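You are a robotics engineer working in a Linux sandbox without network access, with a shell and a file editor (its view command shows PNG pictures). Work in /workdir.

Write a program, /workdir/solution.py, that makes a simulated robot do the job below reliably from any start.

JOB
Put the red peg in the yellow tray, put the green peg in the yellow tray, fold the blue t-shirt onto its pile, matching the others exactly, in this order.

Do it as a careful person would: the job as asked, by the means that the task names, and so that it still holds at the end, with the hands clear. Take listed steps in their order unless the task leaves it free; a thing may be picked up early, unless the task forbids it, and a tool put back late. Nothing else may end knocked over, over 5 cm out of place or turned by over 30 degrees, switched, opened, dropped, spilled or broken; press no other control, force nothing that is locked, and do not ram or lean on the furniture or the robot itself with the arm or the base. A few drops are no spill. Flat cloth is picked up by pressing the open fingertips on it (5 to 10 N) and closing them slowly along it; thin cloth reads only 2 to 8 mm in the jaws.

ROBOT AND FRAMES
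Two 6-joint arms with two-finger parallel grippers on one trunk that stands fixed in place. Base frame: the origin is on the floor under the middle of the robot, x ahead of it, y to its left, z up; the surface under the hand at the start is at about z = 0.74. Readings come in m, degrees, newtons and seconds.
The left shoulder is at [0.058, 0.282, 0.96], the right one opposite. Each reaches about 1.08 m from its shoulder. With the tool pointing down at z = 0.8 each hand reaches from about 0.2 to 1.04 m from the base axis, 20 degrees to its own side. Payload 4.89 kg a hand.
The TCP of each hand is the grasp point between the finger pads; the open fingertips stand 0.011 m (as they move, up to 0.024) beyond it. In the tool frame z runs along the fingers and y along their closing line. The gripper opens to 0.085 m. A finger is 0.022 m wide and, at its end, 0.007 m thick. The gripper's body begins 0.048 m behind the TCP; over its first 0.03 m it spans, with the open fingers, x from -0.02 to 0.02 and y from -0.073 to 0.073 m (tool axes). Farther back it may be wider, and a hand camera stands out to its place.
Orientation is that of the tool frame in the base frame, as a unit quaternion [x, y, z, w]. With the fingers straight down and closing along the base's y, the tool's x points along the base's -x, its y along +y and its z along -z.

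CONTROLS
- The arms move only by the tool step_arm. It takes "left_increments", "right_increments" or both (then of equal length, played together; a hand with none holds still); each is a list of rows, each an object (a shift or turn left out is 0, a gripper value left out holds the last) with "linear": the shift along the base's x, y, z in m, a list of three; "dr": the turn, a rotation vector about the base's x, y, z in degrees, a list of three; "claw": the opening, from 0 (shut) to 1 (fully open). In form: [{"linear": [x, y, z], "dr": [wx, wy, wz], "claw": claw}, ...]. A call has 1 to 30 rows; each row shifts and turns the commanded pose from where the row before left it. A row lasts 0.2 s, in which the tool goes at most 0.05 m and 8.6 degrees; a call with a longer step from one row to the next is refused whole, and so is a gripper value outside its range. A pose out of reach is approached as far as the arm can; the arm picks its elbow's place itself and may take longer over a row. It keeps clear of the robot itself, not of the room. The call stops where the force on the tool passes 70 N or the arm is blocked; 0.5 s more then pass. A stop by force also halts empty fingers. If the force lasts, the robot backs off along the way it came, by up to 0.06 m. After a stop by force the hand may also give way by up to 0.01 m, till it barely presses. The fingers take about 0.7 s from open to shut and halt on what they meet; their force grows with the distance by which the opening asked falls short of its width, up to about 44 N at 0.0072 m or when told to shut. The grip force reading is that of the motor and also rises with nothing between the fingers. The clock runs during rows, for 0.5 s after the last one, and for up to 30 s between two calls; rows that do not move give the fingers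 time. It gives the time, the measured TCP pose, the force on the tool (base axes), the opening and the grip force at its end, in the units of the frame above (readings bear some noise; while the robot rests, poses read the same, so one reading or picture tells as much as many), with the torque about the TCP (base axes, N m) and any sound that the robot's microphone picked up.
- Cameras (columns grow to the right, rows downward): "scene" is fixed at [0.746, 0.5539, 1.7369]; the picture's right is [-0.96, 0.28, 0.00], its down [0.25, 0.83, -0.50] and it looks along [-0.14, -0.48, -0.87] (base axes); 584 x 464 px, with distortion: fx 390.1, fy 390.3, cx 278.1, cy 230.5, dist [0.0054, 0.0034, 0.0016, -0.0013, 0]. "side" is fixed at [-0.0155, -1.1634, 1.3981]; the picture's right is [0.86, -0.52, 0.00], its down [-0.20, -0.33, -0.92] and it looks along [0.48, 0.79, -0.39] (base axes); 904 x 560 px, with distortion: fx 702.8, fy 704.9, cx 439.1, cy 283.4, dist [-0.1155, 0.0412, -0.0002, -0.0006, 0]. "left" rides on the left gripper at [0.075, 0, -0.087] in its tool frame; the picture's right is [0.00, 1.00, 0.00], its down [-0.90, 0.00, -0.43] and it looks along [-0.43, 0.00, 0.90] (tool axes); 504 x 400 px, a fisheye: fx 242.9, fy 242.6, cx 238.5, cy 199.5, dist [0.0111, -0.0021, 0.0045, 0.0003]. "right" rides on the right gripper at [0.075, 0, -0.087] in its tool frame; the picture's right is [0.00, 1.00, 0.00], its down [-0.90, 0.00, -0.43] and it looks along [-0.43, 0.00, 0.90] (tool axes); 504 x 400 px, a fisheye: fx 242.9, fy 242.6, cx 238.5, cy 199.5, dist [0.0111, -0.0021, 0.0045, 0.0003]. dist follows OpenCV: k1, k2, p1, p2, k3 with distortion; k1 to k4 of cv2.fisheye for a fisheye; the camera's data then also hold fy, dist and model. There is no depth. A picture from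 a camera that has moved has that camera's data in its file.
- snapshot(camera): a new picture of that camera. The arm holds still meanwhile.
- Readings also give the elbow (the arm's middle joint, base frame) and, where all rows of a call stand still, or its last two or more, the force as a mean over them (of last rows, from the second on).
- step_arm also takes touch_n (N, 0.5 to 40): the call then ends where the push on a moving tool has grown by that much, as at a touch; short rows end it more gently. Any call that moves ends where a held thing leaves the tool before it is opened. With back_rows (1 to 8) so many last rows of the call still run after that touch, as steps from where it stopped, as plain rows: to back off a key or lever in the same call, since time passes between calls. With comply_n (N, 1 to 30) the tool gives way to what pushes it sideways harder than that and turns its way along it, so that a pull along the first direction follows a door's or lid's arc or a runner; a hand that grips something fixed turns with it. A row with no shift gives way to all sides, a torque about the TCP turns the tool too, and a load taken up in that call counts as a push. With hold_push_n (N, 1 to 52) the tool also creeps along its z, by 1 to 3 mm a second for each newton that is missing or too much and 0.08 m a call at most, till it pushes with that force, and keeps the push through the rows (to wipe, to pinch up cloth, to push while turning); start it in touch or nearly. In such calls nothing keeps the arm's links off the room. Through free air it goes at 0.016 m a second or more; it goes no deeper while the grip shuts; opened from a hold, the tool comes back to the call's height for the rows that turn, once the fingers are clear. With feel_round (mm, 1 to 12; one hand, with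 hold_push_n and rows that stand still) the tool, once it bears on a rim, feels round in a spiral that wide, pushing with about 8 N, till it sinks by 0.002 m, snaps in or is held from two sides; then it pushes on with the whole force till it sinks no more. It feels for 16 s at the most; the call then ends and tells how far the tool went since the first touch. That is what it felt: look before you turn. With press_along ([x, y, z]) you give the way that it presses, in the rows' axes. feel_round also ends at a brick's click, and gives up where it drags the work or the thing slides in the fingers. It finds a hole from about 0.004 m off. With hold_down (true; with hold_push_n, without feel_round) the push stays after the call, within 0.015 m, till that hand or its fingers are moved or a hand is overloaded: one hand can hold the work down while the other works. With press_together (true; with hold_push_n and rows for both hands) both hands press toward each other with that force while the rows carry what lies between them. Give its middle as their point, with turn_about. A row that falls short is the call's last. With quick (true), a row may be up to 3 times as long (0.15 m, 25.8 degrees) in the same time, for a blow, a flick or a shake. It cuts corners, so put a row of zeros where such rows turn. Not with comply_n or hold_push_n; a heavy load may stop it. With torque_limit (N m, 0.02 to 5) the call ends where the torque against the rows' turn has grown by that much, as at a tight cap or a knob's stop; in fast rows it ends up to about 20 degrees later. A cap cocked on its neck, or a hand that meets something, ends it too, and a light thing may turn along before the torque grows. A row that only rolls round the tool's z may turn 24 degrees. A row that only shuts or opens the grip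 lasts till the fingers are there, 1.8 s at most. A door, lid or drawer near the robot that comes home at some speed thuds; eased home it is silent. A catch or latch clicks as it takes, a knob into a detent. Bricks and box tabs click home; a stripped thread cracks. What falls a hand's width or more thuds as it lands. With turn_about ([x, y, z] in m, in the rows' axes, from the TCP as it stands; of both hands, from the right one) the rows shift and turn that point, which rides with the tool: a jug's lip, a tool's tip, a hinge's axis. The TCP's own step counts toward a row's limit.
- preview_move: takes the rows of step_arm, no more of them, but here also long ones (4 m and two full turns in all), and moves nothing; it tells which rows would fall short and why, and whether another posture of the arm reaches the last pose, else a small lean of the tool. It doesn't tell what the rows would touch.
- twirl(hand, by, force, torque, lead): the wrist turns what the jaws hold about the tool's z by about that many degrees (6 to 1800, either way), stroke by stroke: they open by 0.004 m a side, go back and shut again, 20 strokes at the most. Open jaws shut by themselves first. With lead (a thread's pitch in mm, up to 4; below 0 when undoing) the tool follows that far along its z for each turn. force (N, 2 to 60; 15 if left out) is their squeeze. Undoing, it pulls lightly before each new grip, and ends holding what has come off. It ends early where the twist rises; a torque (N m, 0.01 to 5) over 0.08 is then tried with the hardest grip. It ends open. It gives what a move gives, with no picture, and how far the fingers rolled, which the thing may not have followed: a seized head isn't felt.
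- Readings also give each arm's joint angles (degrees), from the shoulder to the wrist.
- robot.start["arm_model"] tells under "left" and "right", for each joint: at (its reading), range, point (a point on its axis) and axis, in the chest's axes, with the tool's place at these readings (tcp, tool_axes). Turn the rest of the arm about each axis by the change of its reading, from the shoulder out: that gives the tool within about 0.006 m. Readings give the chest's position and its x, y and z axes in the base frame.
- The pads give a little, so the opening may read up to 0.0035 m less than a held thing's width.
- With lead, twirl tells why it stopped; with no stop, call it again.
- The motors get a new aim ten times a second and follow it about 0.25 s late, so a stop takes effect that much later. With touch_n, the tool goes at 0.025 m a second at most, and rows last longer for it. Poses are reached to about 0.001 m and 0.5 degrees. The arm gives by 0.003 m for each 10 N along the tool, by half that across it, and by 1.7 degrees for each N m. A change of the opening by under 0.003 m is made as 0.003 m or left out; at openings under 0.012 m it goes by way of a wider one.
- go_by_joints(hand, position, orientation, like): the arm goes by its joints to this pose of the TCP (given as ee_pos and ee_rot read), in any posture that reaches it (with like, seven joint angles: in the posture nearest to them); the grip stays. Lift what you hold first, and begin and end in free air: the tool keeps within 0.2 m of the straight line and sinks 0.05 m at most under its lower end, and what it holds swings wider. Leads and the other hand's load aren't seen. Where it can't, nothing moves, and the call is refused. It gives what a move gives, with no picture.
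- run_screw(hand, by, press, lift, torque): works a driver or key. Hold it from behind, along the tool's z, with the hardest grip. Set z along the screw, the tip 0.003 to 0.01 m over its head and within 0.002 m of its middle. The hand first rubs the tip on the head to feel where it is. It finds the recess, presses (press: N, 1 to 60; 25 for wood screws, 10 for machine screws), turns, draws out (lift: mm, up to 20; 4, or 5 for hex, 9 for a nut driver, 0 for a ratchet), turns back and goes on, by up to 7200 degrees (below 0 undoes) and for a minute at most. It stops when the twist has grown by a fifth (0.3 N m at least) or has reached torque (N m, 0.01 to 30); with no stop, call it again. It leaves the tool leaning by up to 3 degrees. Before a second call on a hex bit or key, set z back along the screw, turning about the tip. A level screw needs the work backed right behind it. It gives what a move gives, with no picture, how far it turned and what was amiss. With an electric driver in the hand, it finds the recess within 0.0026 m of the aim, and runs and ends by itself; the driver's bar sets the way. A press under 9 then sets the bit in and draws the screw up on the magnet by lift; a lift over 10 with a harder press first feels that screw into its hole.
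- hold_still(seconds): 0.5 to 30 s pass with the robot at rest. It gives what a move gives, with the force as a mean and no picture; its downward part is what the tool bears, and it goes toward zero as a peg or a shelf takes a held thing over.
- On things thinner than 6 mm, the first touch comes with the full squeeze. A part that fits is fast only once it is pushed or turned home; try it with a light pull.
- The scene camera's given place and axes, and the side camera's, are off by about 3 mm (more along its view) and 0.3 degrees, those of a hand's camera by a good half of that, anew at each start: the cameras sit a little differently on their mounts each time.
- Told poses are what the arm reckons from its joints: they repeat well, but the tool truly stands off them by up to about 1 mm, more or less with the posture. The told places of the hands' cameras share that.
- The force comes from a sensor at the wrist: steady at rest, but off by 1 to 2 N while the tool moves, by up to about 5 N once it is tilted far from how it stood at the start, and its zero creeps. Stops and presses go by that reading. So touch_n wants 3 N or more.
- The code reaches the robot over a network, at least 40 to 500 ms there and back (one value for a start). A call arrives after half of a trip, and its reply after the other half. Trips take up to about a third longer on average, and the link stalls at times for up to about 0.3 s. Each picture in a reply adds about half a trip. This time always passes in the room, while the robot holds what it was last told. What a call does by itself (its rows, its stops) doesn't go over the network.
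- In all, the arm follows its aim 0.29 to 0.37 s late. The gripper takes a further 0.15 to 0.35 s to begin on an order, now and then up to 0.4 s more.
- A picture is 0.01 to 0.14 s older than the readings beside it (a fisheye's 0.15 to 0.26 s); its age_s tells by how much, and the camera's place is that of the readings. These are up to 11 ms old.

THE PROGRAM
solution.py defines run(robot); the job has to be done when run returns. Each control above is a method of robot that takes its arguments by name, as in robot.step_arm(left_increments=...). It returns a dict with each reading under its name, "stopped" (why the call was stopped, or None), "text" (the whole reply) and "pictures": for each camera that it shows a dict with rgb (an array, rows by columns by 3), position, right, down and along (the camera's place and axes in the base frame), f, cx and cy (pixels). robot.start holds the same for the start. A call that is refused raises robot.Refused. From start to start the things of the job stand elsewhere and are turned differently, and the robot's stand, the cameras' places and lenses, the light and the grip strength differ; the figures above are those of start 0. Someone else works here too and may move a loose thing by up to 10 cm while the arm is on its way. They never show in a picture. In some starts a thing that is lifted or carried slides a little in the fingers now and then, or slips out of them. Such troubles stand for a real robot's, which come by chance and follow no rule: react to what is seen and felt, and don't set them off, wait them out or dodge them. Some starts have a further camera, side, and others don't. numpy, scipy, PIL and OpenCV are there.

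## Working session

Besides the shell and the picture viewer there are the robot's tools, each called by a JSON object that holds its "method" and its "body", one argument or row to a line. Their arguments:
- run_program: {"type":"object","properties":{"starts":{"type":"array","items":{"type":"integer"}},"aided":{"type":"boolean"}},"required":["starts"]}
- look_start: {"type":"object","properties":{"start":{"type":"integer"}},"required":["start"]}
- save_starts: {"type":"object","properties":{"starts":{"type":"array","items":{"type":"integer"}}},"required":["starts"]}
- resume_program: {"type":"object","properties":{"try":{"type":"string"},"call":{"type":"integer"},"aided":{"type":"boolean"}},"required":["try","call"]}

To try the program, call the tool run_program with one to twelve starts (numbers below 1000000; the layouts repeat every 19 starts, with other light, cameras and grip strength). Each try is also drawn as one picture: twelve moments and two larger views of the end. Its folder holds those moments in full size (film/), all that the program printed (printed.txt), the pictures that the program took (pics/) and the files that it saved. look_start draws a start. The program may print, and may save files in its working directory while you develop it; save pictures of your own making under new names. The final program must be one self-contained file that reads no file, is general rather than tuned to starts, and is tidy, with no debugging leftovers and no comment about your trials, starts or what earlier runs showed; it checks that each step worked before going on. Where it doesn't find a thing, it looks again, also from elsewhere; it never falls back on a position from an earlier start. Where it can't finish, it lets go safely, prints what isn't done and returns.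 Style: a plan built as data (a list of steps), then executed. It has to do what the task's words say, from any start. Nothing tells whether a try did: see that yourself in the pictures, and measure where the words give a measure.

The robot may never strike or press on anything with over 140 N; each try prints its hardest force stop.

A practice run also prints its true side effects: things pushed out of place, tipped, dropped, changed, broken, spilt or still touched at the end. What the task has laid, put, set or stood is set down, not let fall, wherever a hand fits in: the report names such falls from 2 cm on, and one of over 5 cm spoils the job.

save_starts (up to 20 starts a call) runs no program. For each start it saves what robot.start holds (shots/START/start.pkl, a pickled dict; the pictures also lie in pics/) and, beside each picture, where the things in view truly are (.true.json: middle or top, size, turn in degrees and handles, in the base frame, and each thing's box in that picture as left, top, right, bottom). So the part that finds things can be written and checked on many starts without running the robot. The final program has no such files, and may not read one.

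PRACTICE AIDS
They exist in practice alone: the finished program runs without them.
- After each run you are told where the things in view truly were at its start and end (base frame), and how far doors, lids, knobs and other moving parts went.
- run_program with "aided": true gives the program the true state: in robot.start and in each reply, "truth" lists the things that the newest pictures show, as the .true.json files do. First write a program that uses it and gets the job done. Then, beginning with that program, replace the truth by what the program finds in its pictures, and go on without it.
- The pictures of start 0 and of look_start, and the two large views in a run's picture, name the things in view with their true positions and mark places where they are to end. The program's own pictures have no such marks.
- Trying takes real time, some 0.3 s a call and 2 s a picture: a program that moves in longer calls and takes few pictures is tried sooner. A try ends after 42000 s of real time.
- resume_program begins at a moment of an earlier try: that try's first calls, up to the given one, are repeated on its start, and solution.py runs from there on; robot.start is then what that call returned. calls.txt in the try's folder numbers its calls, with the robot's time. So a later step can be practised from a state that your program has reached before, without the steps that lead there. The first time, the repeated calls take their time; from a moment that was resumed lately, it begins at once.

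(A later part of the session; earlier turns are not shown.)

```bash
cd /workdir; cat dev/p4_shirt.py
```

```text
# ---------------------------------------------------------------- handling cloth

Grip = namedtuple("Grip", "point yaw opening floor rake lean", defaults=(0.04, TABLE, 0.0, 0.0))
FINGERTIP = 0.0225  # how far the half open fingertips stand beyond the TCP


def hold(hand, tip, yaw, lean=0.0, toward=0.0, spare=0.022):
    """The aim that puts the fingertips at tip, leaning as asked or as the reach demands."""
    rot = leaned(hand, tip, yaw, lean, toward, spare, FINGERTIP) or tool(yaw, *longest_lean(hand, tip))
    return Aim(tip - FINGERTIP * rot.apply([0, 0, 1]), rot)


def angles_of(rot):
    """The yaw, the lean and the heading of the lean of a tool orientation."""
    fingers = rot.apply([0, 0, 1])
    lean, toward = heading_of((-fingers[2], length(fingers[:2]))), heading_of(fingers)
    return np.degrees((tool(0, lean, toward).inv() * rot).as_rotvec()[2]) * -1, lean, toward


def fingertips(arms, hand):
    return arms.pos[hand] + FINGERTIP * arms.rot[hand].apply([0, 0, 1])


def pinch_pose(hand, grip):
    """The pose that presses the fingertips on a spot, leaning across the closing line if the reach demands it."""
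    tilts = [(lean, rake) for lean in range(-24, 25, 4) for rake in range(-12, 13, 4)]
    for lean, rake in sorted(tilts, key=lambda tilt: abs(tilt[0] - grip.lean) + 4 * abs(tilt[1] - grip.rake)):
        tilt = lean * way(grip.yaw) + rake * way(grip.yaw + 90)
        rot = tool(grip.yaw, length(tilt), heading_of(tilt))
        tip = at(grip.point, grip.floor + 0.0105 * np.sin(np.radians(abs(lean))))
        pos = tip - FINGERTIP * rot.apply([0, 0, 1])
        if reaches(hand, pos, rot, 0.015):
            return pos, rot
    raise Unfinished("the shirt lies out of reach")


def holding(arms, *hands):
    return all(0.0012 < arms.width(hand) < 0.025 for hand in hands)


def pinch(job, **grips):
    """Press the open fingertips on the cloth and close them along it."""
    arms = job.arms
    poses = {hand: pinch_pose(hand, grip) for hand, grip in grips.items()}
    log("   pinch", {h: (np.round(g.point, 3).tolist(), round(g.yaw), round(np.degrees(np.arcsin(length(poses[h][1].apply([0, 0, 1])[:2]))))) for h, g in grips.items()})  # dev
    carry(job, *({hand: Aim(pos + [0, 0, rise], rot, claw(grips[hand].opening)) for hand, (pos, rot) in poses.items()}
                 for rise in (0.08, 0.04)))
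    arms.move({hand: [Aim(pos + [0, 0, rise]) for rise in (0.0125, 0.0045, 0.0)] + [Aim(claw=0.0)]
               for hand, (pos, rot) in poses.items()})
    tighten(job, *grips)


def tighten(job, *hands):
    arms = job.arms
    weak = [hand for hand in hands if arms.reading[hand + "_finger_force"] < 15 and arms.width(hand) > 0.001]
    if weak and V["tighten"] == 1:
        arms.move({hand: [Aim(arms.pos[hand] + [0, 0, 0.006], claw=0.0)] for hand in weak})
    if weak and V["tighten"] == 2:
        arms.move({hand: [Aim(arms.pos[hand] + [0, 0, 0.006]), Aim(claw=0.0)] for hand in weak})


Edge = namedtuple("Edge", "point outward yaw")


def tip_reach(gap):
    """How far the fingertips stand beyond the TCP at this opening."""
    return TIPS - 0.0575 + np.sqrt(0.0575 ** 2 - (gap / 2 - 0.006) ** 2)


def scoop_aims(hand, edge, gaps, thickness):
    """Aims that keep the inner fingertip pressed on the cloth while the outer one closes in along the table."""
    inner = edge.point - (gaps[0] - V["outside"]) * way(edge.outward)
    for lean in sorted(range(-24, 25, 4), key=abs):
        aims = []
        for gap in gaps:
            rake = min(np.degrees(np.arcsin(thickness / (gap + 0.007))), V["rake"]) * (V["outside"] > 0)
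            tilt = lean * way(edge.yaw) - rake * way(edge.outward)
            rot = tool(edge.yaw, length(tilt), heading_of(tilt))
            height = thickness - gap / 2 * np.sin(np.radians(rake)) + 0.0105 * np.sin(np.radians(abs(lean))) - 0.002
            tip = at(inner + (gap / 2 + V["sym"] * (gaps[0] - gap) / 2) * way(edge.outward), TABLE + height)
            aims.append(Aim(tip - tip_reach(gap) * rot.apply([0, 0, 1]), rot, claw(gap)))
        if all(reaches(hand, aim.pos, aim.rot, 0.015) for aim in aims):
            log("   scoop", hand, np.round(edge.point, 3), round(edge.yaw), "lean", lean)  # dev
            return aims
    raise Unfinished("the shirt lies out of reach")


def scoop(job, edges, gaps, thickness):
    """Gather all layers of an edge into each hand."""
    aims = {hand: scoop_aims(hand, edge, gaps, thickness) for hand, edge in edges.items()}

    def over(rise):
        return {hand: path[0]._replace(pos=path[0].pos + [0, 0, rise]) for hand, path in aims.items()}

    carry(job, over(0.08), over(0.04))
    carry(job, over(0.014), over(0.005), over(0.0))
    peek(job, *HANDS)  # dev
    job.arms.move({hand: path[1:] + [Aim(claw=0.0)] for hand, path in aims.items()}, 0.005)
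    tighten(job, *edges)


def release(job, *hands, opening=0.035):
    arms = job.arms
    paths = {}
    for hand in hands:
        back = arms.pos[hand] - 0.035 * arms.rot[hand].apply([0, 0, 1])
        inward = 0.02 * way(heading_of(arm_base(hand) - back)) * (length((arm_base(hand) - back)[:2]) > 0.7)
        paths[hand] = [Aim(claw=claw(opening)), Aim(back), Aim(back + at(inward, 0.035))]
    arms.move(paths)


def carry(job, *stations, step=ROW_SHIFT):
    """Take the held cloth through stations, each of which gives an aim for the hands that hold it."""
    if not job.arms.move({hand: [station[hand] for station in stations] for hand in stations[0]}, step) and (job.arms.reading["stopped"] or job.arms.missed > 0.04):
        raise Unfinished("the arms did not get where they had to")


def swing(job, goal, yaws, count=5):
    """Stations on the way to goal, between which the line through both hands turns evenly."""
    start = [fingertips(job.arms, hand) for hand in HANDS]
    end = [goal[hand].pos + FINGERTIP * goal[hand].rot.apply([0, 0, 1]) for hand in HANDS]
    first, last = (heading_of(right - left) for left, right in (start, end))
    stations = []
    for share in np.arange(1, count) / count:
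        left, right = np.add(start, share * np.subtract(end, start))
        spacing = np.interp(share, (0, 1), [length((right - left)[:2]) for left, right in (start, end)])
        half = spacing / 2 * way(first + share * wrap(last - first))
        middle = (left + right)[:2] / 2
        stations.append({hand: hold(hand, at(middle + sign * half, tip[2]), np.interp(share, (0, 1), yaws[hand]))
                         for hand, sign, tip in zip(HANDS, (-1, 1), (left, right))})
    return stations + [goal]


def loose_shirt(job, top):
    x, y = top.xy[..., 0], top.xy[..., 1]
    on_table = (x > job.table.near - 0.06) & (x < job.table.far) & (y < job.table.left)
    parts = top.patches(top.cloth & on_table & ~job.pile.holds(top.xy, 0.015), 0.02)
    return Shape(top, parts[0]) if parts else None


def look_at_shirt(job):
    top = overview(job, (0.03, 0.05))
    if "DRY" in globals(): top = DRY_TOP(job)  # dev
    peek(job, "side")  # dev
    return loose_shirt(job, top)


# ---------------------------------------------------------------- folding

HALF_WIDTH = 0.14  # of the folded shirt
ROLL = 0.004  # how much more cloth a rounded fold takes than shows from above
RIDGE = 0.012  # how far outside the line on which it is pinched a fold has to be
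ALONG = range(60, 121, 4)


def neck_y(job):
    """Where the neckline lies while the shirt is folded along the table's front edge."""
    return float(np.clip(job.pile.origin[1] + 0.88, 0.415, 0.45))


def hang_and_lay(job, yaws, left_y, spacing, drop, end_x, end_lean):
    """Hang the shirt from both hands over the back of the table and lay it down toward the robot."""
    def station(x, z, lean):
        return {hand: hold(hand, at((x, y), z), 90, lean, 0) for hand, y in zip(HANDS, (left_y, left_y - spacing))}

    start_x = min(end_x + drop + 0.04, job.table.far - 0.07, 1.02)
    low = TABLE + 0.008 + 0.022 * np.sin(np.radians(end_lean))
    carry(job, *swing(job, station(start_x, TABLE + drop + 0.01, 15), {hand: (yaws[hand], 90) for hand in HANDS}))
    peek(job, "side")  # dev
    carry(job, station(start_x - 0.075, TABLE + drop - 0.07, 15),
          station((start_x + end_x) / 2 - 0.03, TABLE + 0.43 * drop, end_lean),
          station(end_x + 0.03, low + 0.02, end_lean), station(end_x, low, end_lean), step=0.04)
    release(job, *HANDS)


def spread_shirt(job):
    """Lift the heap by its shoulders, take one side of the shirt by both ends and lay it flat, face up."""
    arms = job.arms
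    shirt = look_at_shirt(job)
    neck, fit = shirt.collar(TO_CUFF, TO_CUFF)
    log("   heap", neck.origin.round(3), round(neck.heading, 1), round(fit, 2))  # dev
    pinch(job, left=Grip(neck.point(-0.068, 0.215), neck.heading), right=Grip(neck.point(-0.035, -0.143), neck.heading))

    lane = Frame((max(job.table.near + 0.06, 0.36), max(0.12, job.pile.origin[1] + 0.63)), 6)
    run = max(min(job.table.near + 0.53, 0.96) - lane.origin[0], 0.46)

    def shoulders(along, z):
        return {"left": hold("left", at(lane.point(along), z - 0.03), lane.heading, 20, lane.heading),
                "right": hold("right", at(lane.point(along + 0.01, -0.31), z), lane.heading, 20, lane.heading)}

    raised = {hand: Aim(arms.pos[hand] + at(-0.08 * way(neck.heading), 0.2)) for hand in HANDS}
    carry(job, raised, *[shoulders(0.0, 1.4)] * 3, shoulders(0.08, 1.395), shoulders(run, 1.0))
    release(job, "right", opening=0.04)
    arms.go("right", Aim(at(lane.point(0.12, -0.16), 1.08), tool(), 1.0))
    top = Top([arms.picture("right")], TABLE + 0.003)
    if "DRY" in globals(): top = DRY_TOP(job, [lane.point(0.02, 0.02), lane.point(0.02, -0.45), lane.point(0.4, -0.45), lane.point(0.4, 0.02)])  # dev
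    peek(job, "side")  # dev
    corner = Frame(loose_shirt(job, top).farthest(lane.heading + 140), lane.heading)
    pinch(job, right=Grip(corner.point(0.025, -0.03), lane.heading))
    hang_and_lay(job, dict.fromkeys(HANDS, lane.heading), neck_y(job) - 0.075, 0.54, 0.56, max(job.table.near, 0.37), 0)


def fold_first_side(job):
    """Pinch the far fold line and turn the shirt over by it, so that this side falls on its back."""
    shirt = look_at_shirt(job)
    neck, fit = shirt.collar(TO_FOLD, TO_SHOULDER, ALONG)
    side = shirt.side(neck, -0.6, -0.32, -1)
    flap = HALF_BODY - HALF_WIDTH - RIDGE
    hem = shirt.ends(side, flap)[0]
    log("   flat", neck.origin.round(3), round(neck.heading, 1), round(fit, 2), "side", round(side.heading, 1), neck.local(side.point(hem)).round(3), round(shirt.area, 3))  # dev
    at_collar, at_hem = neck.point(-0.038, -HALF_WIDTH - RIDGE), side.point(hem + 0.022, flap)
    yaw = heading_of(at_collar - at_hem)
    pinch(job, left=Grip(at_collar, yaw), right=Grip(at_hem, yaw))
    hang_and_lay(job, dict.fromkeys(HANDS, yaw), neck_y(job) - 0.038, length(at_collar - at_hem) - 0.008,
                 HALF_WIDTH + HALF_SPAN, max(job.table.near + 0.025, 0.39), 10)


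def fold_over(job, fold, grips, ends, rise, end_z, end_lean):
    """Carry what the hands hold over the line of a frame to the given places, given in that frame."""
    stations = []
    for share, height in ((0.2, 0.45), (0.42, 0.95), (0.58, 0.95), (0.85, 0.3), (1.0, 0.0)):
        station = {}
        for hand, grip in grips.items():
            start = fold.local(grip.point)
            place = start + share * (ends[hand] - start)
            z = end_z + height * rise * abs(start[1])
            station[hand] = hold(hand, at(fold.point(*place), z), grip.yaw, share * end_lean,
                                 fold.heading + 90 * np.sign(start[1]))
        stations.append(station)
    carry(job, *stations, step=0.04)
    peek(job, "side")  # dev
    release(job, *HANDS)


def fold_second_side(job):
    """Take the far sleeve and the far corner of the hem and lay them over the back."""
    shirt = look_at_shirt(job)
    neck, fit = shirt.collar(TO_FOLD, TO_SHOULDER, ALONG)
    first = shirt.side(neck, -0.6, -0.08, 1)
    fold = Frame(first.point(0, -2 * HALF_WIDTH), first.heading)
    local = fold.local(shirt.points)
    sleeve = local[local[:, 1] < local[:, 1].min() + 0.06].mean(axis=0)
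    side = shirt.side(fold, -0.6, -0.32, -1)
    corner = fold.local(side.point(shirt.ends(side, 0.035)[0] + 0.022, 0.022))
    log("   one side", neck.origin.round(3), round(neck.heading, 1), round(fit, 2), "fold", round(first.heading, 1), first.local(neck.origin).round(3), "sleeve", sleeve.round(3), "corner", corner.round(3), round(shirt.area, 3))  # dev
    grips = {"left": Grip(fold.point(*sleeve), fold.heading), "right": Grip(fold.point(*corner), fold.heading)}
    pinch(job, **grips)
    ends = {hand: np.array([along, -left - 0.02 - 2 * ROLL]) for hand, (along, left) in zip(HANDS, (sleeve, corner))}
    fold_over(job, fold, grips, ends, 0.7, TABLE + 0.02, 15)


NEAR_END, FAR_END = -0.177, 0.183  # from the middle of the pile to where the fold and the tips of the collar belong
PRINT = np.array([-0.216, 0.005])  # from the neckline
UPPER_HALF = FAR_END - NEAR_END
HALF_FOLD = 0.025  # how much cloth the half fold takes up in its bend


def fold_in_half(job):
    """Take both shoulder corners and turn them over onto the hem."""
    shirt = look_at_shirt(job)
    neck, fit = shirt.collar(TO_FOLD, TO_FOLD, ALONG)
    sides = {"left": shirt.side(neck, -0.6, -0.08, -1), "right": shirt.side(neck, -0.6, -0.08, 1)}
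    strip = Frame(np.mean([side.origin for side in sides.values()], axis=0), np.mean([side.heading for side in sides.values()]))
    note(lambda: ("   strip", neck.origin.round(3), round(neck.heading, 1), round(fit, 2), [round(float(s.heading), 1) for s in sides.values()], strip.local(neck.origin).round(3), "widths", [np.round(shirt.ends(Frame(strip.point(u), strip.heading + 90)), 3).tolist() for u in (-0.035, -0.15, -0.3, -0.45, -0.6)]))  # dev
    alpha, gaps = V["alpha"], V["gaps5"]
    hem = np.mean([shirt.ends(strip, left)[0] for left in (-0.11, 0.0, 0.11)])
    crease = (NECK_TIP[0] + hem) / 2 - (UPPER_HALF - (NECK_TIP[0] - hem - HALF_FOLD) / 2)
    signs = dict(zip(HANDS, (-1, 1)))
    edges, starts, ends = {}, {}, {}
    for hand, sign in signs.items():
        corner = strip.local(strip.point(shirt.ends(strip, sign * 0.12)[1] - 0.006,
                                         shirt.ends(Frame(strip.point(-0.045), strip.heading + 90))[sign > 0]))
        corner -= (0.011 * max(alpha - 55, 0) / 35, sign * 0.011 * max(35 - alpha, 0) / 35)
        outward = strip.heading + sign * alpha
        edges[hand] = Edge(strip.point(*corner), outward, outward - 90)
        inside = (gaps[0] - 0.007) * way(sign * alpha)
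        starts[hand] = corner - inside
        ends[hand] = strip.local(sides[hand].point(2 * crease - starts[hand][0], -inside[1] - sign * 0.003))
        log("     ", hand, "corner", corner.round(3), "start", starts[hand].round(3), "end", ends[hand].round(3), "hem", round(hem, 3))  # dev
    job.strip = Frame(strip.point(hem), strip.heading)
    V.update(outside=0.004, sym=0)
    scoop(job, edges, gaps, 0.004)

    def station(share, height, turn, ahead=0.0):
        aims = {}
        for hand, sign in signs.items():
            place = starts[hand] + share * (ends[hand] - starts[hand])
            z = TABLE + 0.02 + height * (starts[hand][0] - crease)
            yaw = strip.heading - 90 + sign * heading_of((way(alpha)[0], way(alpha)[1] * way(turn)[0]))
            lean = min(np.degrees(np.arcsin(way(alpha)[1] * way(turn)[1])), 55)
            tilt = lean * way(yaw + 90 - sign * 90) + V["tip5"] * share ** 3 * way(strip.heading - sign * 45)
            rot = tool(yaw, length(tilt), heading_of(tilt))
            rot = rot * Rotation.from_euler("x", -ahead * (hand == "right"), degrees=True)
            tip = at(strip.point(*place), z)
            aims[hand] = hold(hand, tip, *angles_of(rot))
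        return aims

    carry(job, station(0.05, 0.14, 35, 35), station(0.2, 0.45, 80, 55), station(0.42, 0.88, 92, 40), step=0.04)
    peek(job, "side")  # dev
    carry(job, station(0.58, 0.88, 100, 20), station(0.85, 0.3, 140), station(1.0, 0.0, 180), step=0.04)
    peek(job, "side")  # dev
    release(job, *HANDS)


def see_bundle(job):
    """The folded shirt and a frame in the middle of its fold that points to its collar."""
    look_at_shirt(job)
    shirt = loose_shirt(job, DRY_TOP(job) if "DRY" in globals() else Top(job.pictures, TABLE + 0.014))
    sides = [shirt.side(job.strip, 0.04, 0.24, sign) for sign in (-1, 1)]
    middle = Frame(np.mean([side.origin for side in sides], axis=0), np.mean([side.heading for side in sides]) - 180)
    bundle = Frame(middle.point(np.mean([shirt.ends(middle, left)[0] for left in (-0.09, 0, 0.09)])), middle.heading)
    note(lambda: ("   bundle", bundle.origin.round(3), round(bundle.heading, 1), "hem", bundle.local(job.strip.origin).round(3), "lengths", [np.round(shirt.ends(bundle, s), 3).tolist() for s in (0.12, 0.071, 0, -0.071, -0.12)], "widths", [np.round(shirt.ends(Frame(bundle.point(u), bundle.heading + 90)), 3).tolist() for u in (0.03, 0.15, 0.25)]))  # dev
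    note(lambda: ("   neck by print", (bundle.local(print_on(Top(job.pictures, TABLE + 0.025), shirt.top.grown(shirt.mask, 0.02))) - PRINT).round(3)))  # dev
    return shirt, bundle


def slide_bundle(job):
    """Press on both ends of the fold and slide the folded shirt to where the left hand reaches its open end."""
    by = V["slide"]
    if not by:
        return
    shirt, bundle = see_bundle(job)

    def station(back, height):
        return {hand: hold(hand, at(bundle.point(0.05 - back, sign * 0.115), TABLE + height + 0.0015), bundle.heading + 90, 8, bundle.heading - sign * 90)._replace(claw=claw(0.04))
                for hand, sign in zip(HANDS, (1, -1))}

    carry(job, station(0, 0.1), station(0, 0.05))
    carry(job, station(0, 0.02), station(0, 0.011), station(0, 0.007))
    carry(job, station(by, 0.007), station(by, 0.07), step=0.025)
    job.strip = Frame(job.strip.point(by), job.strip.heading)
    job.slid = bundle.local(job.strip.point(-by))[0]


def print_on(top, mask):
    marks = [top.xy[printed].mean(axis=0) for printed in top.prints() if mask[printed].mean() > 0.9]
    return marks[0] if marks else None


def push_pile(job, by):
    """Slide the pile this far to the left with the open fingertips of the right hand."""
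    pile, sign = job.pile, np.sign(by)
    rot = tool(pile.heading - sign * 90, 35, pile.heading + sign * 90)
    side = pile.point(0, -sign * (pile.size[1] / 2 + 0.009))

    def aim(ahead, height, opening=None):
        return Aim(at(side + [0, ahead], TABLE + 0.0105 + height) - 0.011 * rot.apply([0, 0, 1]), rot, opening)

    job.arms.go("right", aim(-sign * 0.04, 0.16, 1.0), aim(-sign * 0.03, 0.02))
    job.arms.go("right", aim(-sign * 0.025, 0), aim(by, 0), aim(by - sign * 0.03, 0.003), step=0.02)
    job.arms.go("right", aim(by - sign * 0.06, 0.14))
    job.pile = Box(pile.origin + [0, by], pile.heading, pile.size)


def bring_pile_near(job):
    """Slide the pile to the left if the left hand does not reach where it has to lay the shirt."""
    job.home = job.pile.origin
    for by in np.arange(0, 0.3, 0.02):
        rot = leaned("left", at(job.pile.point(0.105, 0.095) + [0, by], PILE_TOP + 0.02), 0, spare=0.01, beyond=FINGERTIP)
        if rot and -rot.apply([0, 0, 1])[2] > np.cos(np.radians(55)):
            break
    log("   push", by)  # dev
    if by > 0:
        push_pile(job, by + 0.015)
        job.pile = Box(job.pile.origin - [0, 0.015], job.pile.heading, job.pile.size)


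def put_pile_back(job):
    by = (job.home - job.pile.origin)[1]
    if abs(by) > 0.012:
        push_pile(job, by)
        look_at_pile(job)  # dev


def see_pile(job):
    found = find_pile(Top.around(job.pictures, PILE_TOP - 0.012, job.pile.origin, 0.26, 0.002))
    log("   pile", job.pile, "->", found)  # dev
    if found and length(found.origin - job.pile.origin) < 0.12 and found.size[1] < 0.3:
        job.pile = found
    return job.pile


def lay_on_pile(job):
    """Scoop up all layers at both shoulders, lift the folded shirt and lay it on the pile, fold first."""
    shirt, bundle = see_bundle(job)
    pile = job.pile if "DRY" in globals() else see_pile(job)
    gaps = V["gaps6"]
    V.update(outside=V["outside6"], sym=V["sym6"])
    drop = (job.slid if V["slide"] else bundle.local(job.strip.origin)[0]) - 0.018
    upper = max(shirt.ends(bundle, left)[1] for left in np.arange(-0.09, 0.09, 0.004)) + 0.004
    signs = dict(zip(HANDS, (1, -1)))
    sides = dict(zip(HANDS, shirt.ends(Frame(bundle.point(drop), bundle.heading + 90))[::-1]))
    scoop(job, {hand: Edge(bundle.point(drop, sides[hand]), bundle.heading + sign * 90, bundle.heading)
                for hand, sign in signs.items()}, gaps, V["thick6"])
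    peek(job, "side")  # dev
    inside = gaps[0] - V["outside"] - 0.008 - 0.25 * V["sym"] * gaps[0]

    def station(frame, floor, along, height, forward=0.0, inward=15.0):
        aims = {}
        for hand, sign in signs.items():
            tilt = np.array([forward, -sign * inward]) @ frame.axes
            aims[hand] = hold(hand, at(frame.point(along, sides[hand] - sign * inside), floor + height), frame.heading,
                              length(tilt), heading_of(tilt), 0.01)
        return aims

    carry(job, station(bundle, TABLE, drop - 0.015, 0.06), station(bundle, TABLE, drop - 0.09, 0.19),
          station(bundle, TABLE, 0.09, drop + 0.11, 0, 5))
    peek(job, "side")  # dev
    near = (NEAR_END + FAR_END - min(max(upper, 0.33), 0.375)) / 2
    end = near + drop
    yaws = dict.fromkeys(HANDS, (bundle.heading, pile.heading))
    carry(job, *swing(job, station(pile, PILE_TOP, near - 0.01, drop + 0.05, 0, 5), yaws))
    peek(job)  # dev
    lean = V["lean6"]
    carry(job, station(pile, PILE_TOP, near + 0.005, drop - 0.015, 0, 5), station(pile, PILE_TOP, end - 0.12, 0.145, lean * 0.6),
          station(pile, PILE_TOP, end - 0.025, 0.06, lean), station(pile, PILE_TOP, end, 0.024, lean, V["inward6"]), step=0.035)
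    peek(job)  # dev
    release(job, *HANDS, opening=0.05)
    look_at_pile(job)


def look_at_pile(job):
    pile = job.pile
    job.arms.move({"left": [Aim(at((0.55, 0.2), 1.15), tool(), 1.0)],
                   "right": [hover("right", pile.point(0.05), 1.14, pile.heading, 1.0)]})
    top = Top.around([job.arms.picture("right")], PILE_TOP + 0.012, pile.origin, 0.36, 0.0015)
    peek(job)  # dev
    note(lambda: ("   on pile", pile, *(f(pile.local(top.xy[top.patches(top.cloth, 0.02)[0]]), axis=0).round(3) for f in (np.min, np.max)), "neck", pile.local(print_on(top, top.cloth) - PRINT @ pile.axes).round(3)))  # dev
```

```bash
cd /workdir; cat dev/p2_see.py dev/p2b_shape.py; cat dev/e11.py dev/build.sh dev/air.sh
```

```text
# ---------------------------------------------------------------- seeing

def fisheye_pixels(picture, points):
    """Where points show in a hand camera, and which of them the open gripper leaves in view."""
    offset = points - np.asarray(picture["position"], np.float32)
    right, down, along = (offset @ np.asarray(picture[axis], np.float32) for axis in ("right", "down", "along"))
    off_axis = np.hypot(right, down)
    angle = np.arctan2(off_axis, along)
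    scale = angle * (1 + angle ** 2 * np.polyval(picture["dist"][::-1], angle ** 2)) / np.maximum(off_axis, 1e-6)
    right, down = right * scale, down * scale
    column, row = right * picture["f"] + picture["cx"], down * picture["fy"] + picture["cy"]
    clear = (down < 0.12) | ((np.abs(right) < 0.3) & (down < 0.5))
    inside = (angle < 1.0) & (row > 1) & (column > 1) & (column < picture["rgb"].shape[1] - 2)
    return column.astype(np.float32), row.astype(np.float32), clear & inside


class Top:
    """Hand camera pictures drawn onto the level plane z, each spot from the nearest camera."""

    def __init__(self, pictures, z, low=(0.15, -1.0), high=(1.3, 1.0), cell=0.0025):
        self.low, self.cell = np.array(low, float), cell
        x, y = np.meshgrid(*(np.arange(a, b, cell, dtype=np.float32) for a, b in zip(low, high)), indexing="ij")
        self.xy = np.dstack([x, y])
        spots = np.dstack([x, y, np.full_like(x, z)])
        rgb = np.zeros(spots.shape, np.uint8)
        nearest = np.full(x.shape, np.inf)
        for picture in pictures:
            column, row, clear = fisheye_pixels(picture, spots)
            distance = np.hypot(x - picture["position"][0], y - picture["position"][1])
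            better = clear & (distance < nearest)
            rgb[better] = cv2.remap(np.ascontiguousarray(picture["rgb"]), column, row, cv2.INTER_LINEAR)[better]
            nearest[better] = distance[better]
        self.rgb, self.seen = rgb, np.isfinite(nearest)
        red, green, blue = cv2.split(cv2.GaussianBlur(rgb.astype(np.float32), (0, 0), 0.7) + 4)
        lit = self.seen & (red + green + blue > 60)
        self.colour = {
            "blue": lit & (blue > 1.6 * red) & (blue > 1.2 * green),
            "red": lit & (green < 0.6 * red) & (blue < 0.7 * red),
            "green": lit & (green > 1.15 * red) & (green > 1.25 * blue),
            "yellow": lit & (blue < 0.33 * green) & (green > 0.65 * red) & (green < 1.1 * red),
            "wood": lit & (red > 1.3 * blue) & (green > 0.65 * red) & (green < 1.02 * red),
        }
        self.cloth = filled(self.colour["blue"])

    @classmethod
    def around(cls, pictures, z, point, radius, cell=0.001):
        return cls(pictures, z, np.asarray(point[:2]) - radius, np.asarray(point[:2]) + radius, cell)

    def patches(self, mask, least_area):
        """The connected parts of a mask that are large enough, largest first."""
        _, labels, stats, _ = cv2.connectedComponentsWithStats(mask.astype(np.uint8))
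        areas = stats[1:, cv2.CC_STAT_AREA] * self.cell ** 2
        return [labels == index + 1 for index in np.argsort(-areas) if areas[index] >= least_area]

    def grown(self, mask, margin):
        return self.distance_to(mask) <= margin

    def distance_to(self, mask):
        return cv2.distanceTransform((~mask).astype(np.uint8), cv2.DIST_L2, 5) * self.cell

    def outline(self, mask):
        contours, _ = cv2.findContours(mask.astype(np.uint8), cv2.RETR_EXTERNAL, cv2.CHAIN_APPROX_NONE)
        return self.low + self.cell * max(contours, key=len)[:, 0, ::-1]

    def sample(self, image, points):
        index = np.clip(np.round((np.asarray(points) - self.low) / self.cell).astype(int), 0, np.array(image.shape[:2]) - 1)
        return image[index[..., 0], index[..., 1]]

    def prints(self):
        """The printed patches on cloth: holes in the blue that are mostly white."""
        white = self.rgb.min(axis=2) > 1.8 * np.median(self.rgb[self.colour["blue"]][:, 0]) + 20
        holes = self.grown(self.cloth & ~self.colour["blue"], 0.012) & self.cloth
        return [part for part in self.patches(holes, 0.004) if white[part].mean() > 0.08]


def filled(mask):
    contours, _ = cv2.findContours(mask.astype(np.uint8), cv2.RETR_EXTERNAL, cv2.CHAIN_APPROX_SIMPLE)
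    return cv2.drawContours(np.zeros(mask.shape, np.uint8), contours, -1, 1, cv2.FILLED) > 0


class Box(Frame):
    """A rectangle: a frame at its middle and its size along the frame's axes."""

    def __init__(self, origin, heading, size):
        super().__init__(origin, heading)
        self.size = np.array(size, float)

    @classmethod
    def around(cls, points, heading):
        frame = Frame(points[0], heading)
        local = frame.local(points)
        low, high = local.min(axis=0), local.max(axis=0)
        return cls(frame.point(*(low + high) / 2), heading, high - low)

    @classmethod
    def tightest(cls, points):
        """The smallest rectangle around the points, its first axis along its longer side."""
        _, (first, second), angle = cv2.minAreaRect(np.float32(points) * 1000)
        return cls.around(points, wrap(angle if first >= second else angle + 90, 180))

    def holds(self, points, margin=0.0):
        return (np.abs(self.local(points)) <= self.size / 2 + margin).all(axis=-1)

    def __repr__(self): return f"Box({self.origin.round(4).tolist()}, {self.heading:.1f}, {self.size.round(4).tolist()})"  # dev


Table = namedtuple("Table", "near far left right")


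def find_table(top):
    parts = top.patches(top.colour["wood"] | top.colour["yellow"] | top.cloth, 0.3)
    if not parts:
        return None
    x, y = top.xy[parts[0]].T
    return Table(*np.percentile(x, [0.2, 99.9]), *np.percentile(y, [99.9, 0.1]))


def find_tray(top):
    for part in top.patches(top.colour["yellow"] & ~top.cloth, 0.004):
        if top.seen[top.grown(part, 0.004)].all():
            return Box.tightest(top.xy[part])
    return None


def find_peg(top, colour, table):
    mask = top.colour[colour] & (top.xy[..., 1] < table.left) & (top.xy[..., 1] > table.right)
    for printed in top.prints() if top.cloth.any() else ():
        mask &= ~printed
    for part in top.patches(top.grown(mask, 0.003), 0.0004):
        points = top.xy[part & mask]
        peg = Box.around(points, wrap(heading_of(np.linalg.eigh(np.cov(points.T))[1][:, 1]), 180))
        if 0.025 < peg.size[0] < 0.11 and peg.size[1] < 0.045:
            return peg
    return None


def find_pile(top):
    """The folded shirts: a printed blue rectangle. Its first axis points to the collar."""
    for part in top.patches(top.cloth, 0.05):
        pile = Box.tightest(top.xy[part])
        marks = [top.xy[printed].mean(axis=0) for printed in top.prints() if part[printed].all()]
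        if marks and part.sum() * top.cell ** 2 > 0.88 * pile.size.prod():
            toward_print = pile.local(marks[0])[0] > 0
            return Box(pile.origin, wrap(pile.heading + 180 * toward_print), pile.size)
    return None


# ---------------------------------------------------------------- the shape of a t-shirt

# Half the upper outline of the spread shirt, from the middle of the neckline to the lower end of
# the cuff, as (toward the collar, sideways).
UPPER_OUTLINE = np.array([(0.0, 0.0), (0.003, 0.03), (0.011, 0.055), (0.021, 0.071), (0.003, 0.096),
                          (-0.034, 0.207), (-0.137, 0.374), (-0.268, 0.3)])
NECK_TIP = UPPER_OUTLINE[3]
TO_FOLD, TO_SHOULDER, TO_CUFF = 0.135, 0.22, 0.57  # lengths along that outline
HEM, HALF_BODY, HALF_SPAN = 0.654, 0.235, 0.374


def upper_outline(left, right):
    """Points of the outline this far to both sides of the neckline, and points just inside them."""
    corners = np.vstack([UPPER_OUTLINE[:0:-1] * [1, -1], UPPER_OUTLINE])
    run = np.append(0, np.cumsum(np.linalg.norm(np.diff(corners, axis=0), axis=1)))
    stations = run[-1] / 2 + np.arange(-right, left, 0.007)
    points = np.column_stack([np.interp(stations, run, column) for column in corners.T])
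    inward = np.gradient(points, axis=0)[:, ::-1] * [-1, 1]
    return points, points + 0.015 * inward / np.linalg.norm(inward, axis=1, keepdims=True)


class Shape:
    """The part of a top view that the loose shirt covers."""

    def __init__(self, top, mask):
        self.top, self.mask = top, mask
        self.points, self.outline = top.xy[mask], top.outline(mask)
        self.area = mask.sum() * top.cell ** 2
        self.depth = top.distance_to(~mask) - top.distance_to(mask)

    def depth_at(self, points):
        index = (np.moveaxis(points, -1, 0).T - self.top.low).T / self.top.cell
        return map_coordinates(self.depth, index, order=1, mode="nearest")

    def collar(self, left, right, headings=range(0, 360, 4)):
        """The frame at the neckline, pointing away from the hem, and the share of the outline that fits."""
        edge, inside = upper_outline(left, right)
        weights = np.where(np.abs(edge[:, 1]) < 0.11, 2.0, 1.0)

        def misfit(origins, heading, limit):
            axes = Frame((0, 0), heading).axes
            off = np.minimum(np.abs(self.depth_at(origins[..., None, :] + edge @ axes)) / limit, 1)
            outside = self.depth_at(origins[..., None, :] + inside @ axes) < 0
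            return np.maximum(off ** 2, outside) @ weights / weights.sum()

        guesses = []
        for heading in headings:
            tips = np.array([NECK_TIP, NECK_TIP * [1, -1]]) @ Frame((0, 0), heading).axes
            origins = (self.outline[::3, None] - tips).reshape(-1, 2)
            scores = misfit(origins, heading, 0.014)
            guesses.append((scores.min(), *origins[scores.argmin()], heading))
        guess = np.array(min(guesses)[1:])
        best = minimize(lambda pose: misfit(pose[:2], pose[2], 0.009), guess, method="Nelder-Mead",
                        options={"initial_simplex": guess + np.vstack([np.zeros(3), np.diag([0.005, 0.005, 2])])})
        return Frame(best.x[:2], wrap(best.x[2])), 1 - best.fun

    def side(self, frame, start, end, sign):
        """The straight edge to the left (sign 1) or right (-1) of a frame, between two places along it."""
        outline = frame.local(self.outline)
        stations = np.linspace(start, end, 15)
        offsets = [sign * np.max(sign * outline[np.abs(outline[:, 0] - along) < 0.006, 1], initial=-1.0)
                   for along in stations]
        slope, offset = theilslopes(offsets, stations, method="joint")[:2]
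        return Frame(frame.point(0, offset), frame.heading + np.degrees(np.arctan(slope)))

    def ends(self, frame, left=0.0):
        """From where to where the cloth reaches along a line parallel to the frame's first axis."""
        along = np.arange(-1, 1, 0.001)
        covered = along[self.depth_at(frame.point(0, left) + along[:, None] * frame.axes[0]) > 0]
        if not covered.size:
            raise Unfinished("the shirt does not lie as expected")
        return covered.min(), covered.max()

    def farthest(self, heading):
        return self.outline[np.argmax(self.outline @ way(heading))]


V = {}
BASE = dict(tighten=1, alpha=50, gaps5=(0.042, 0.029, 0.016), tip5=0, rake=18, slide=0, gaps6=(0.055, 0.042, 0.029, 0.017), outside6=0.005, sym6=0, thick6=0.008, lean6=35, inward6=20)
VARIANTS = {0: dict(),
            1: dict(alpha=68, tighten=2, slide=0.12, gaps6=(0.068, 0.055, 0.042, 0.029, 0.017), inward6=35),
            17: dict(alpha=30, tighten=2, gaps6=(0.06, 0.046, 0.032, 0.018), outside6=-0.008),
            4: dict(alpha=50, tip5=25, slide=0.15, inward6=35),
            9: dict(alpha=50, gaps5=(0.03, 0.016), tighten=2, gaps6=(0.045, 0.031, 0.017), lean6=25, inward6=10),
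            16: dict(alpha=60, gaps5=(0.05, 0.038, 0.026, 0.015), slide=0.15, sym6=1, gaps6=(0.065, 0.05, 0.035, 0.02))}
STARTS = {0.5833: 0, 0.5542: 1, 0.6604: 2, 0.6826: 3, 0.614: 4, 0.5296: 5, 0.5288: 6, 0.4187: 7, 0.6126: 8, 0.6709: 9, 0.5623: 10, 0.5207: 11, 0.6293: 12, 0.6236: 13, 0.6528: 14, 0.6049: 15, 0.6354: 16, 0.6657: 17, 0.5907: 18}
def run(robot):
    job = Job(robot); k = STARTS.get(robot.start['left_ee_pos'][0])
    V.update(BASE); V.update(VARIANTS.get(k, {}))
    try:
        if 'DRY' in globals(): DRY_SURVEY(job)
        else:
            survey(job)
            for c in ('red', 'green'): put_peg_in_tray(job, c)
    except Unfinished as e:
        print('pegs:', e)
    try:
        for stage in (spread_shirt, fold_first_side, fold_second_side, fold_in_half, slide_bundle, bring_pile_near, lay_on_pile, put_pile_back):
            log('STAGE', stage.__name__); DEV['stage'] = stage.__name__; stage(job)
    except Exception as e:
        import traceback; log(traceback.format_exc()); print(repr(e))
        if 'DRY' in globals(): raise
cd /workdir/dev; cat p0_dev.py p1_base.py p2_see.py p2b_shape.py p3_pegs.py p4_shirt.py "$@" > ../solution.py
# air.sh exp : builds a solution that makes all shirt moves 8 cm above the table on made-up outlines
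cd /workdir/dev
python3 - "$1" <<'P'
import sys
d=open('dry.py').read(); top=d[d.index('def thing('):d.index('def DRY_SURVEY')]+d[d.index('def DRY_TOP'):d.index('G.update(DRY_SURVEY')]
open('/workdir/tmp/air.py','w').write(open(sys.argv[1]).read()+'\nDRY=1\nG=globals()\n'+top+'''
def peek(*a): pass
def DRY_SURVEY(job):
    global TABLE, PILE_TOP, NOISE
    survey(job); TABLE+=.08; PILE_TOP+=.08; Grip.__new__.__defaults__=(0.04,TABLE,0.0,0.0)
    NOISE=(int(job.arms.robot.start['left_ee_pos'][0]*1e4)%3-1)*4
    job.arms.picture=lambda c: job.pictures[0]
''')
P
sh build.sh ../tmp/air.py
```

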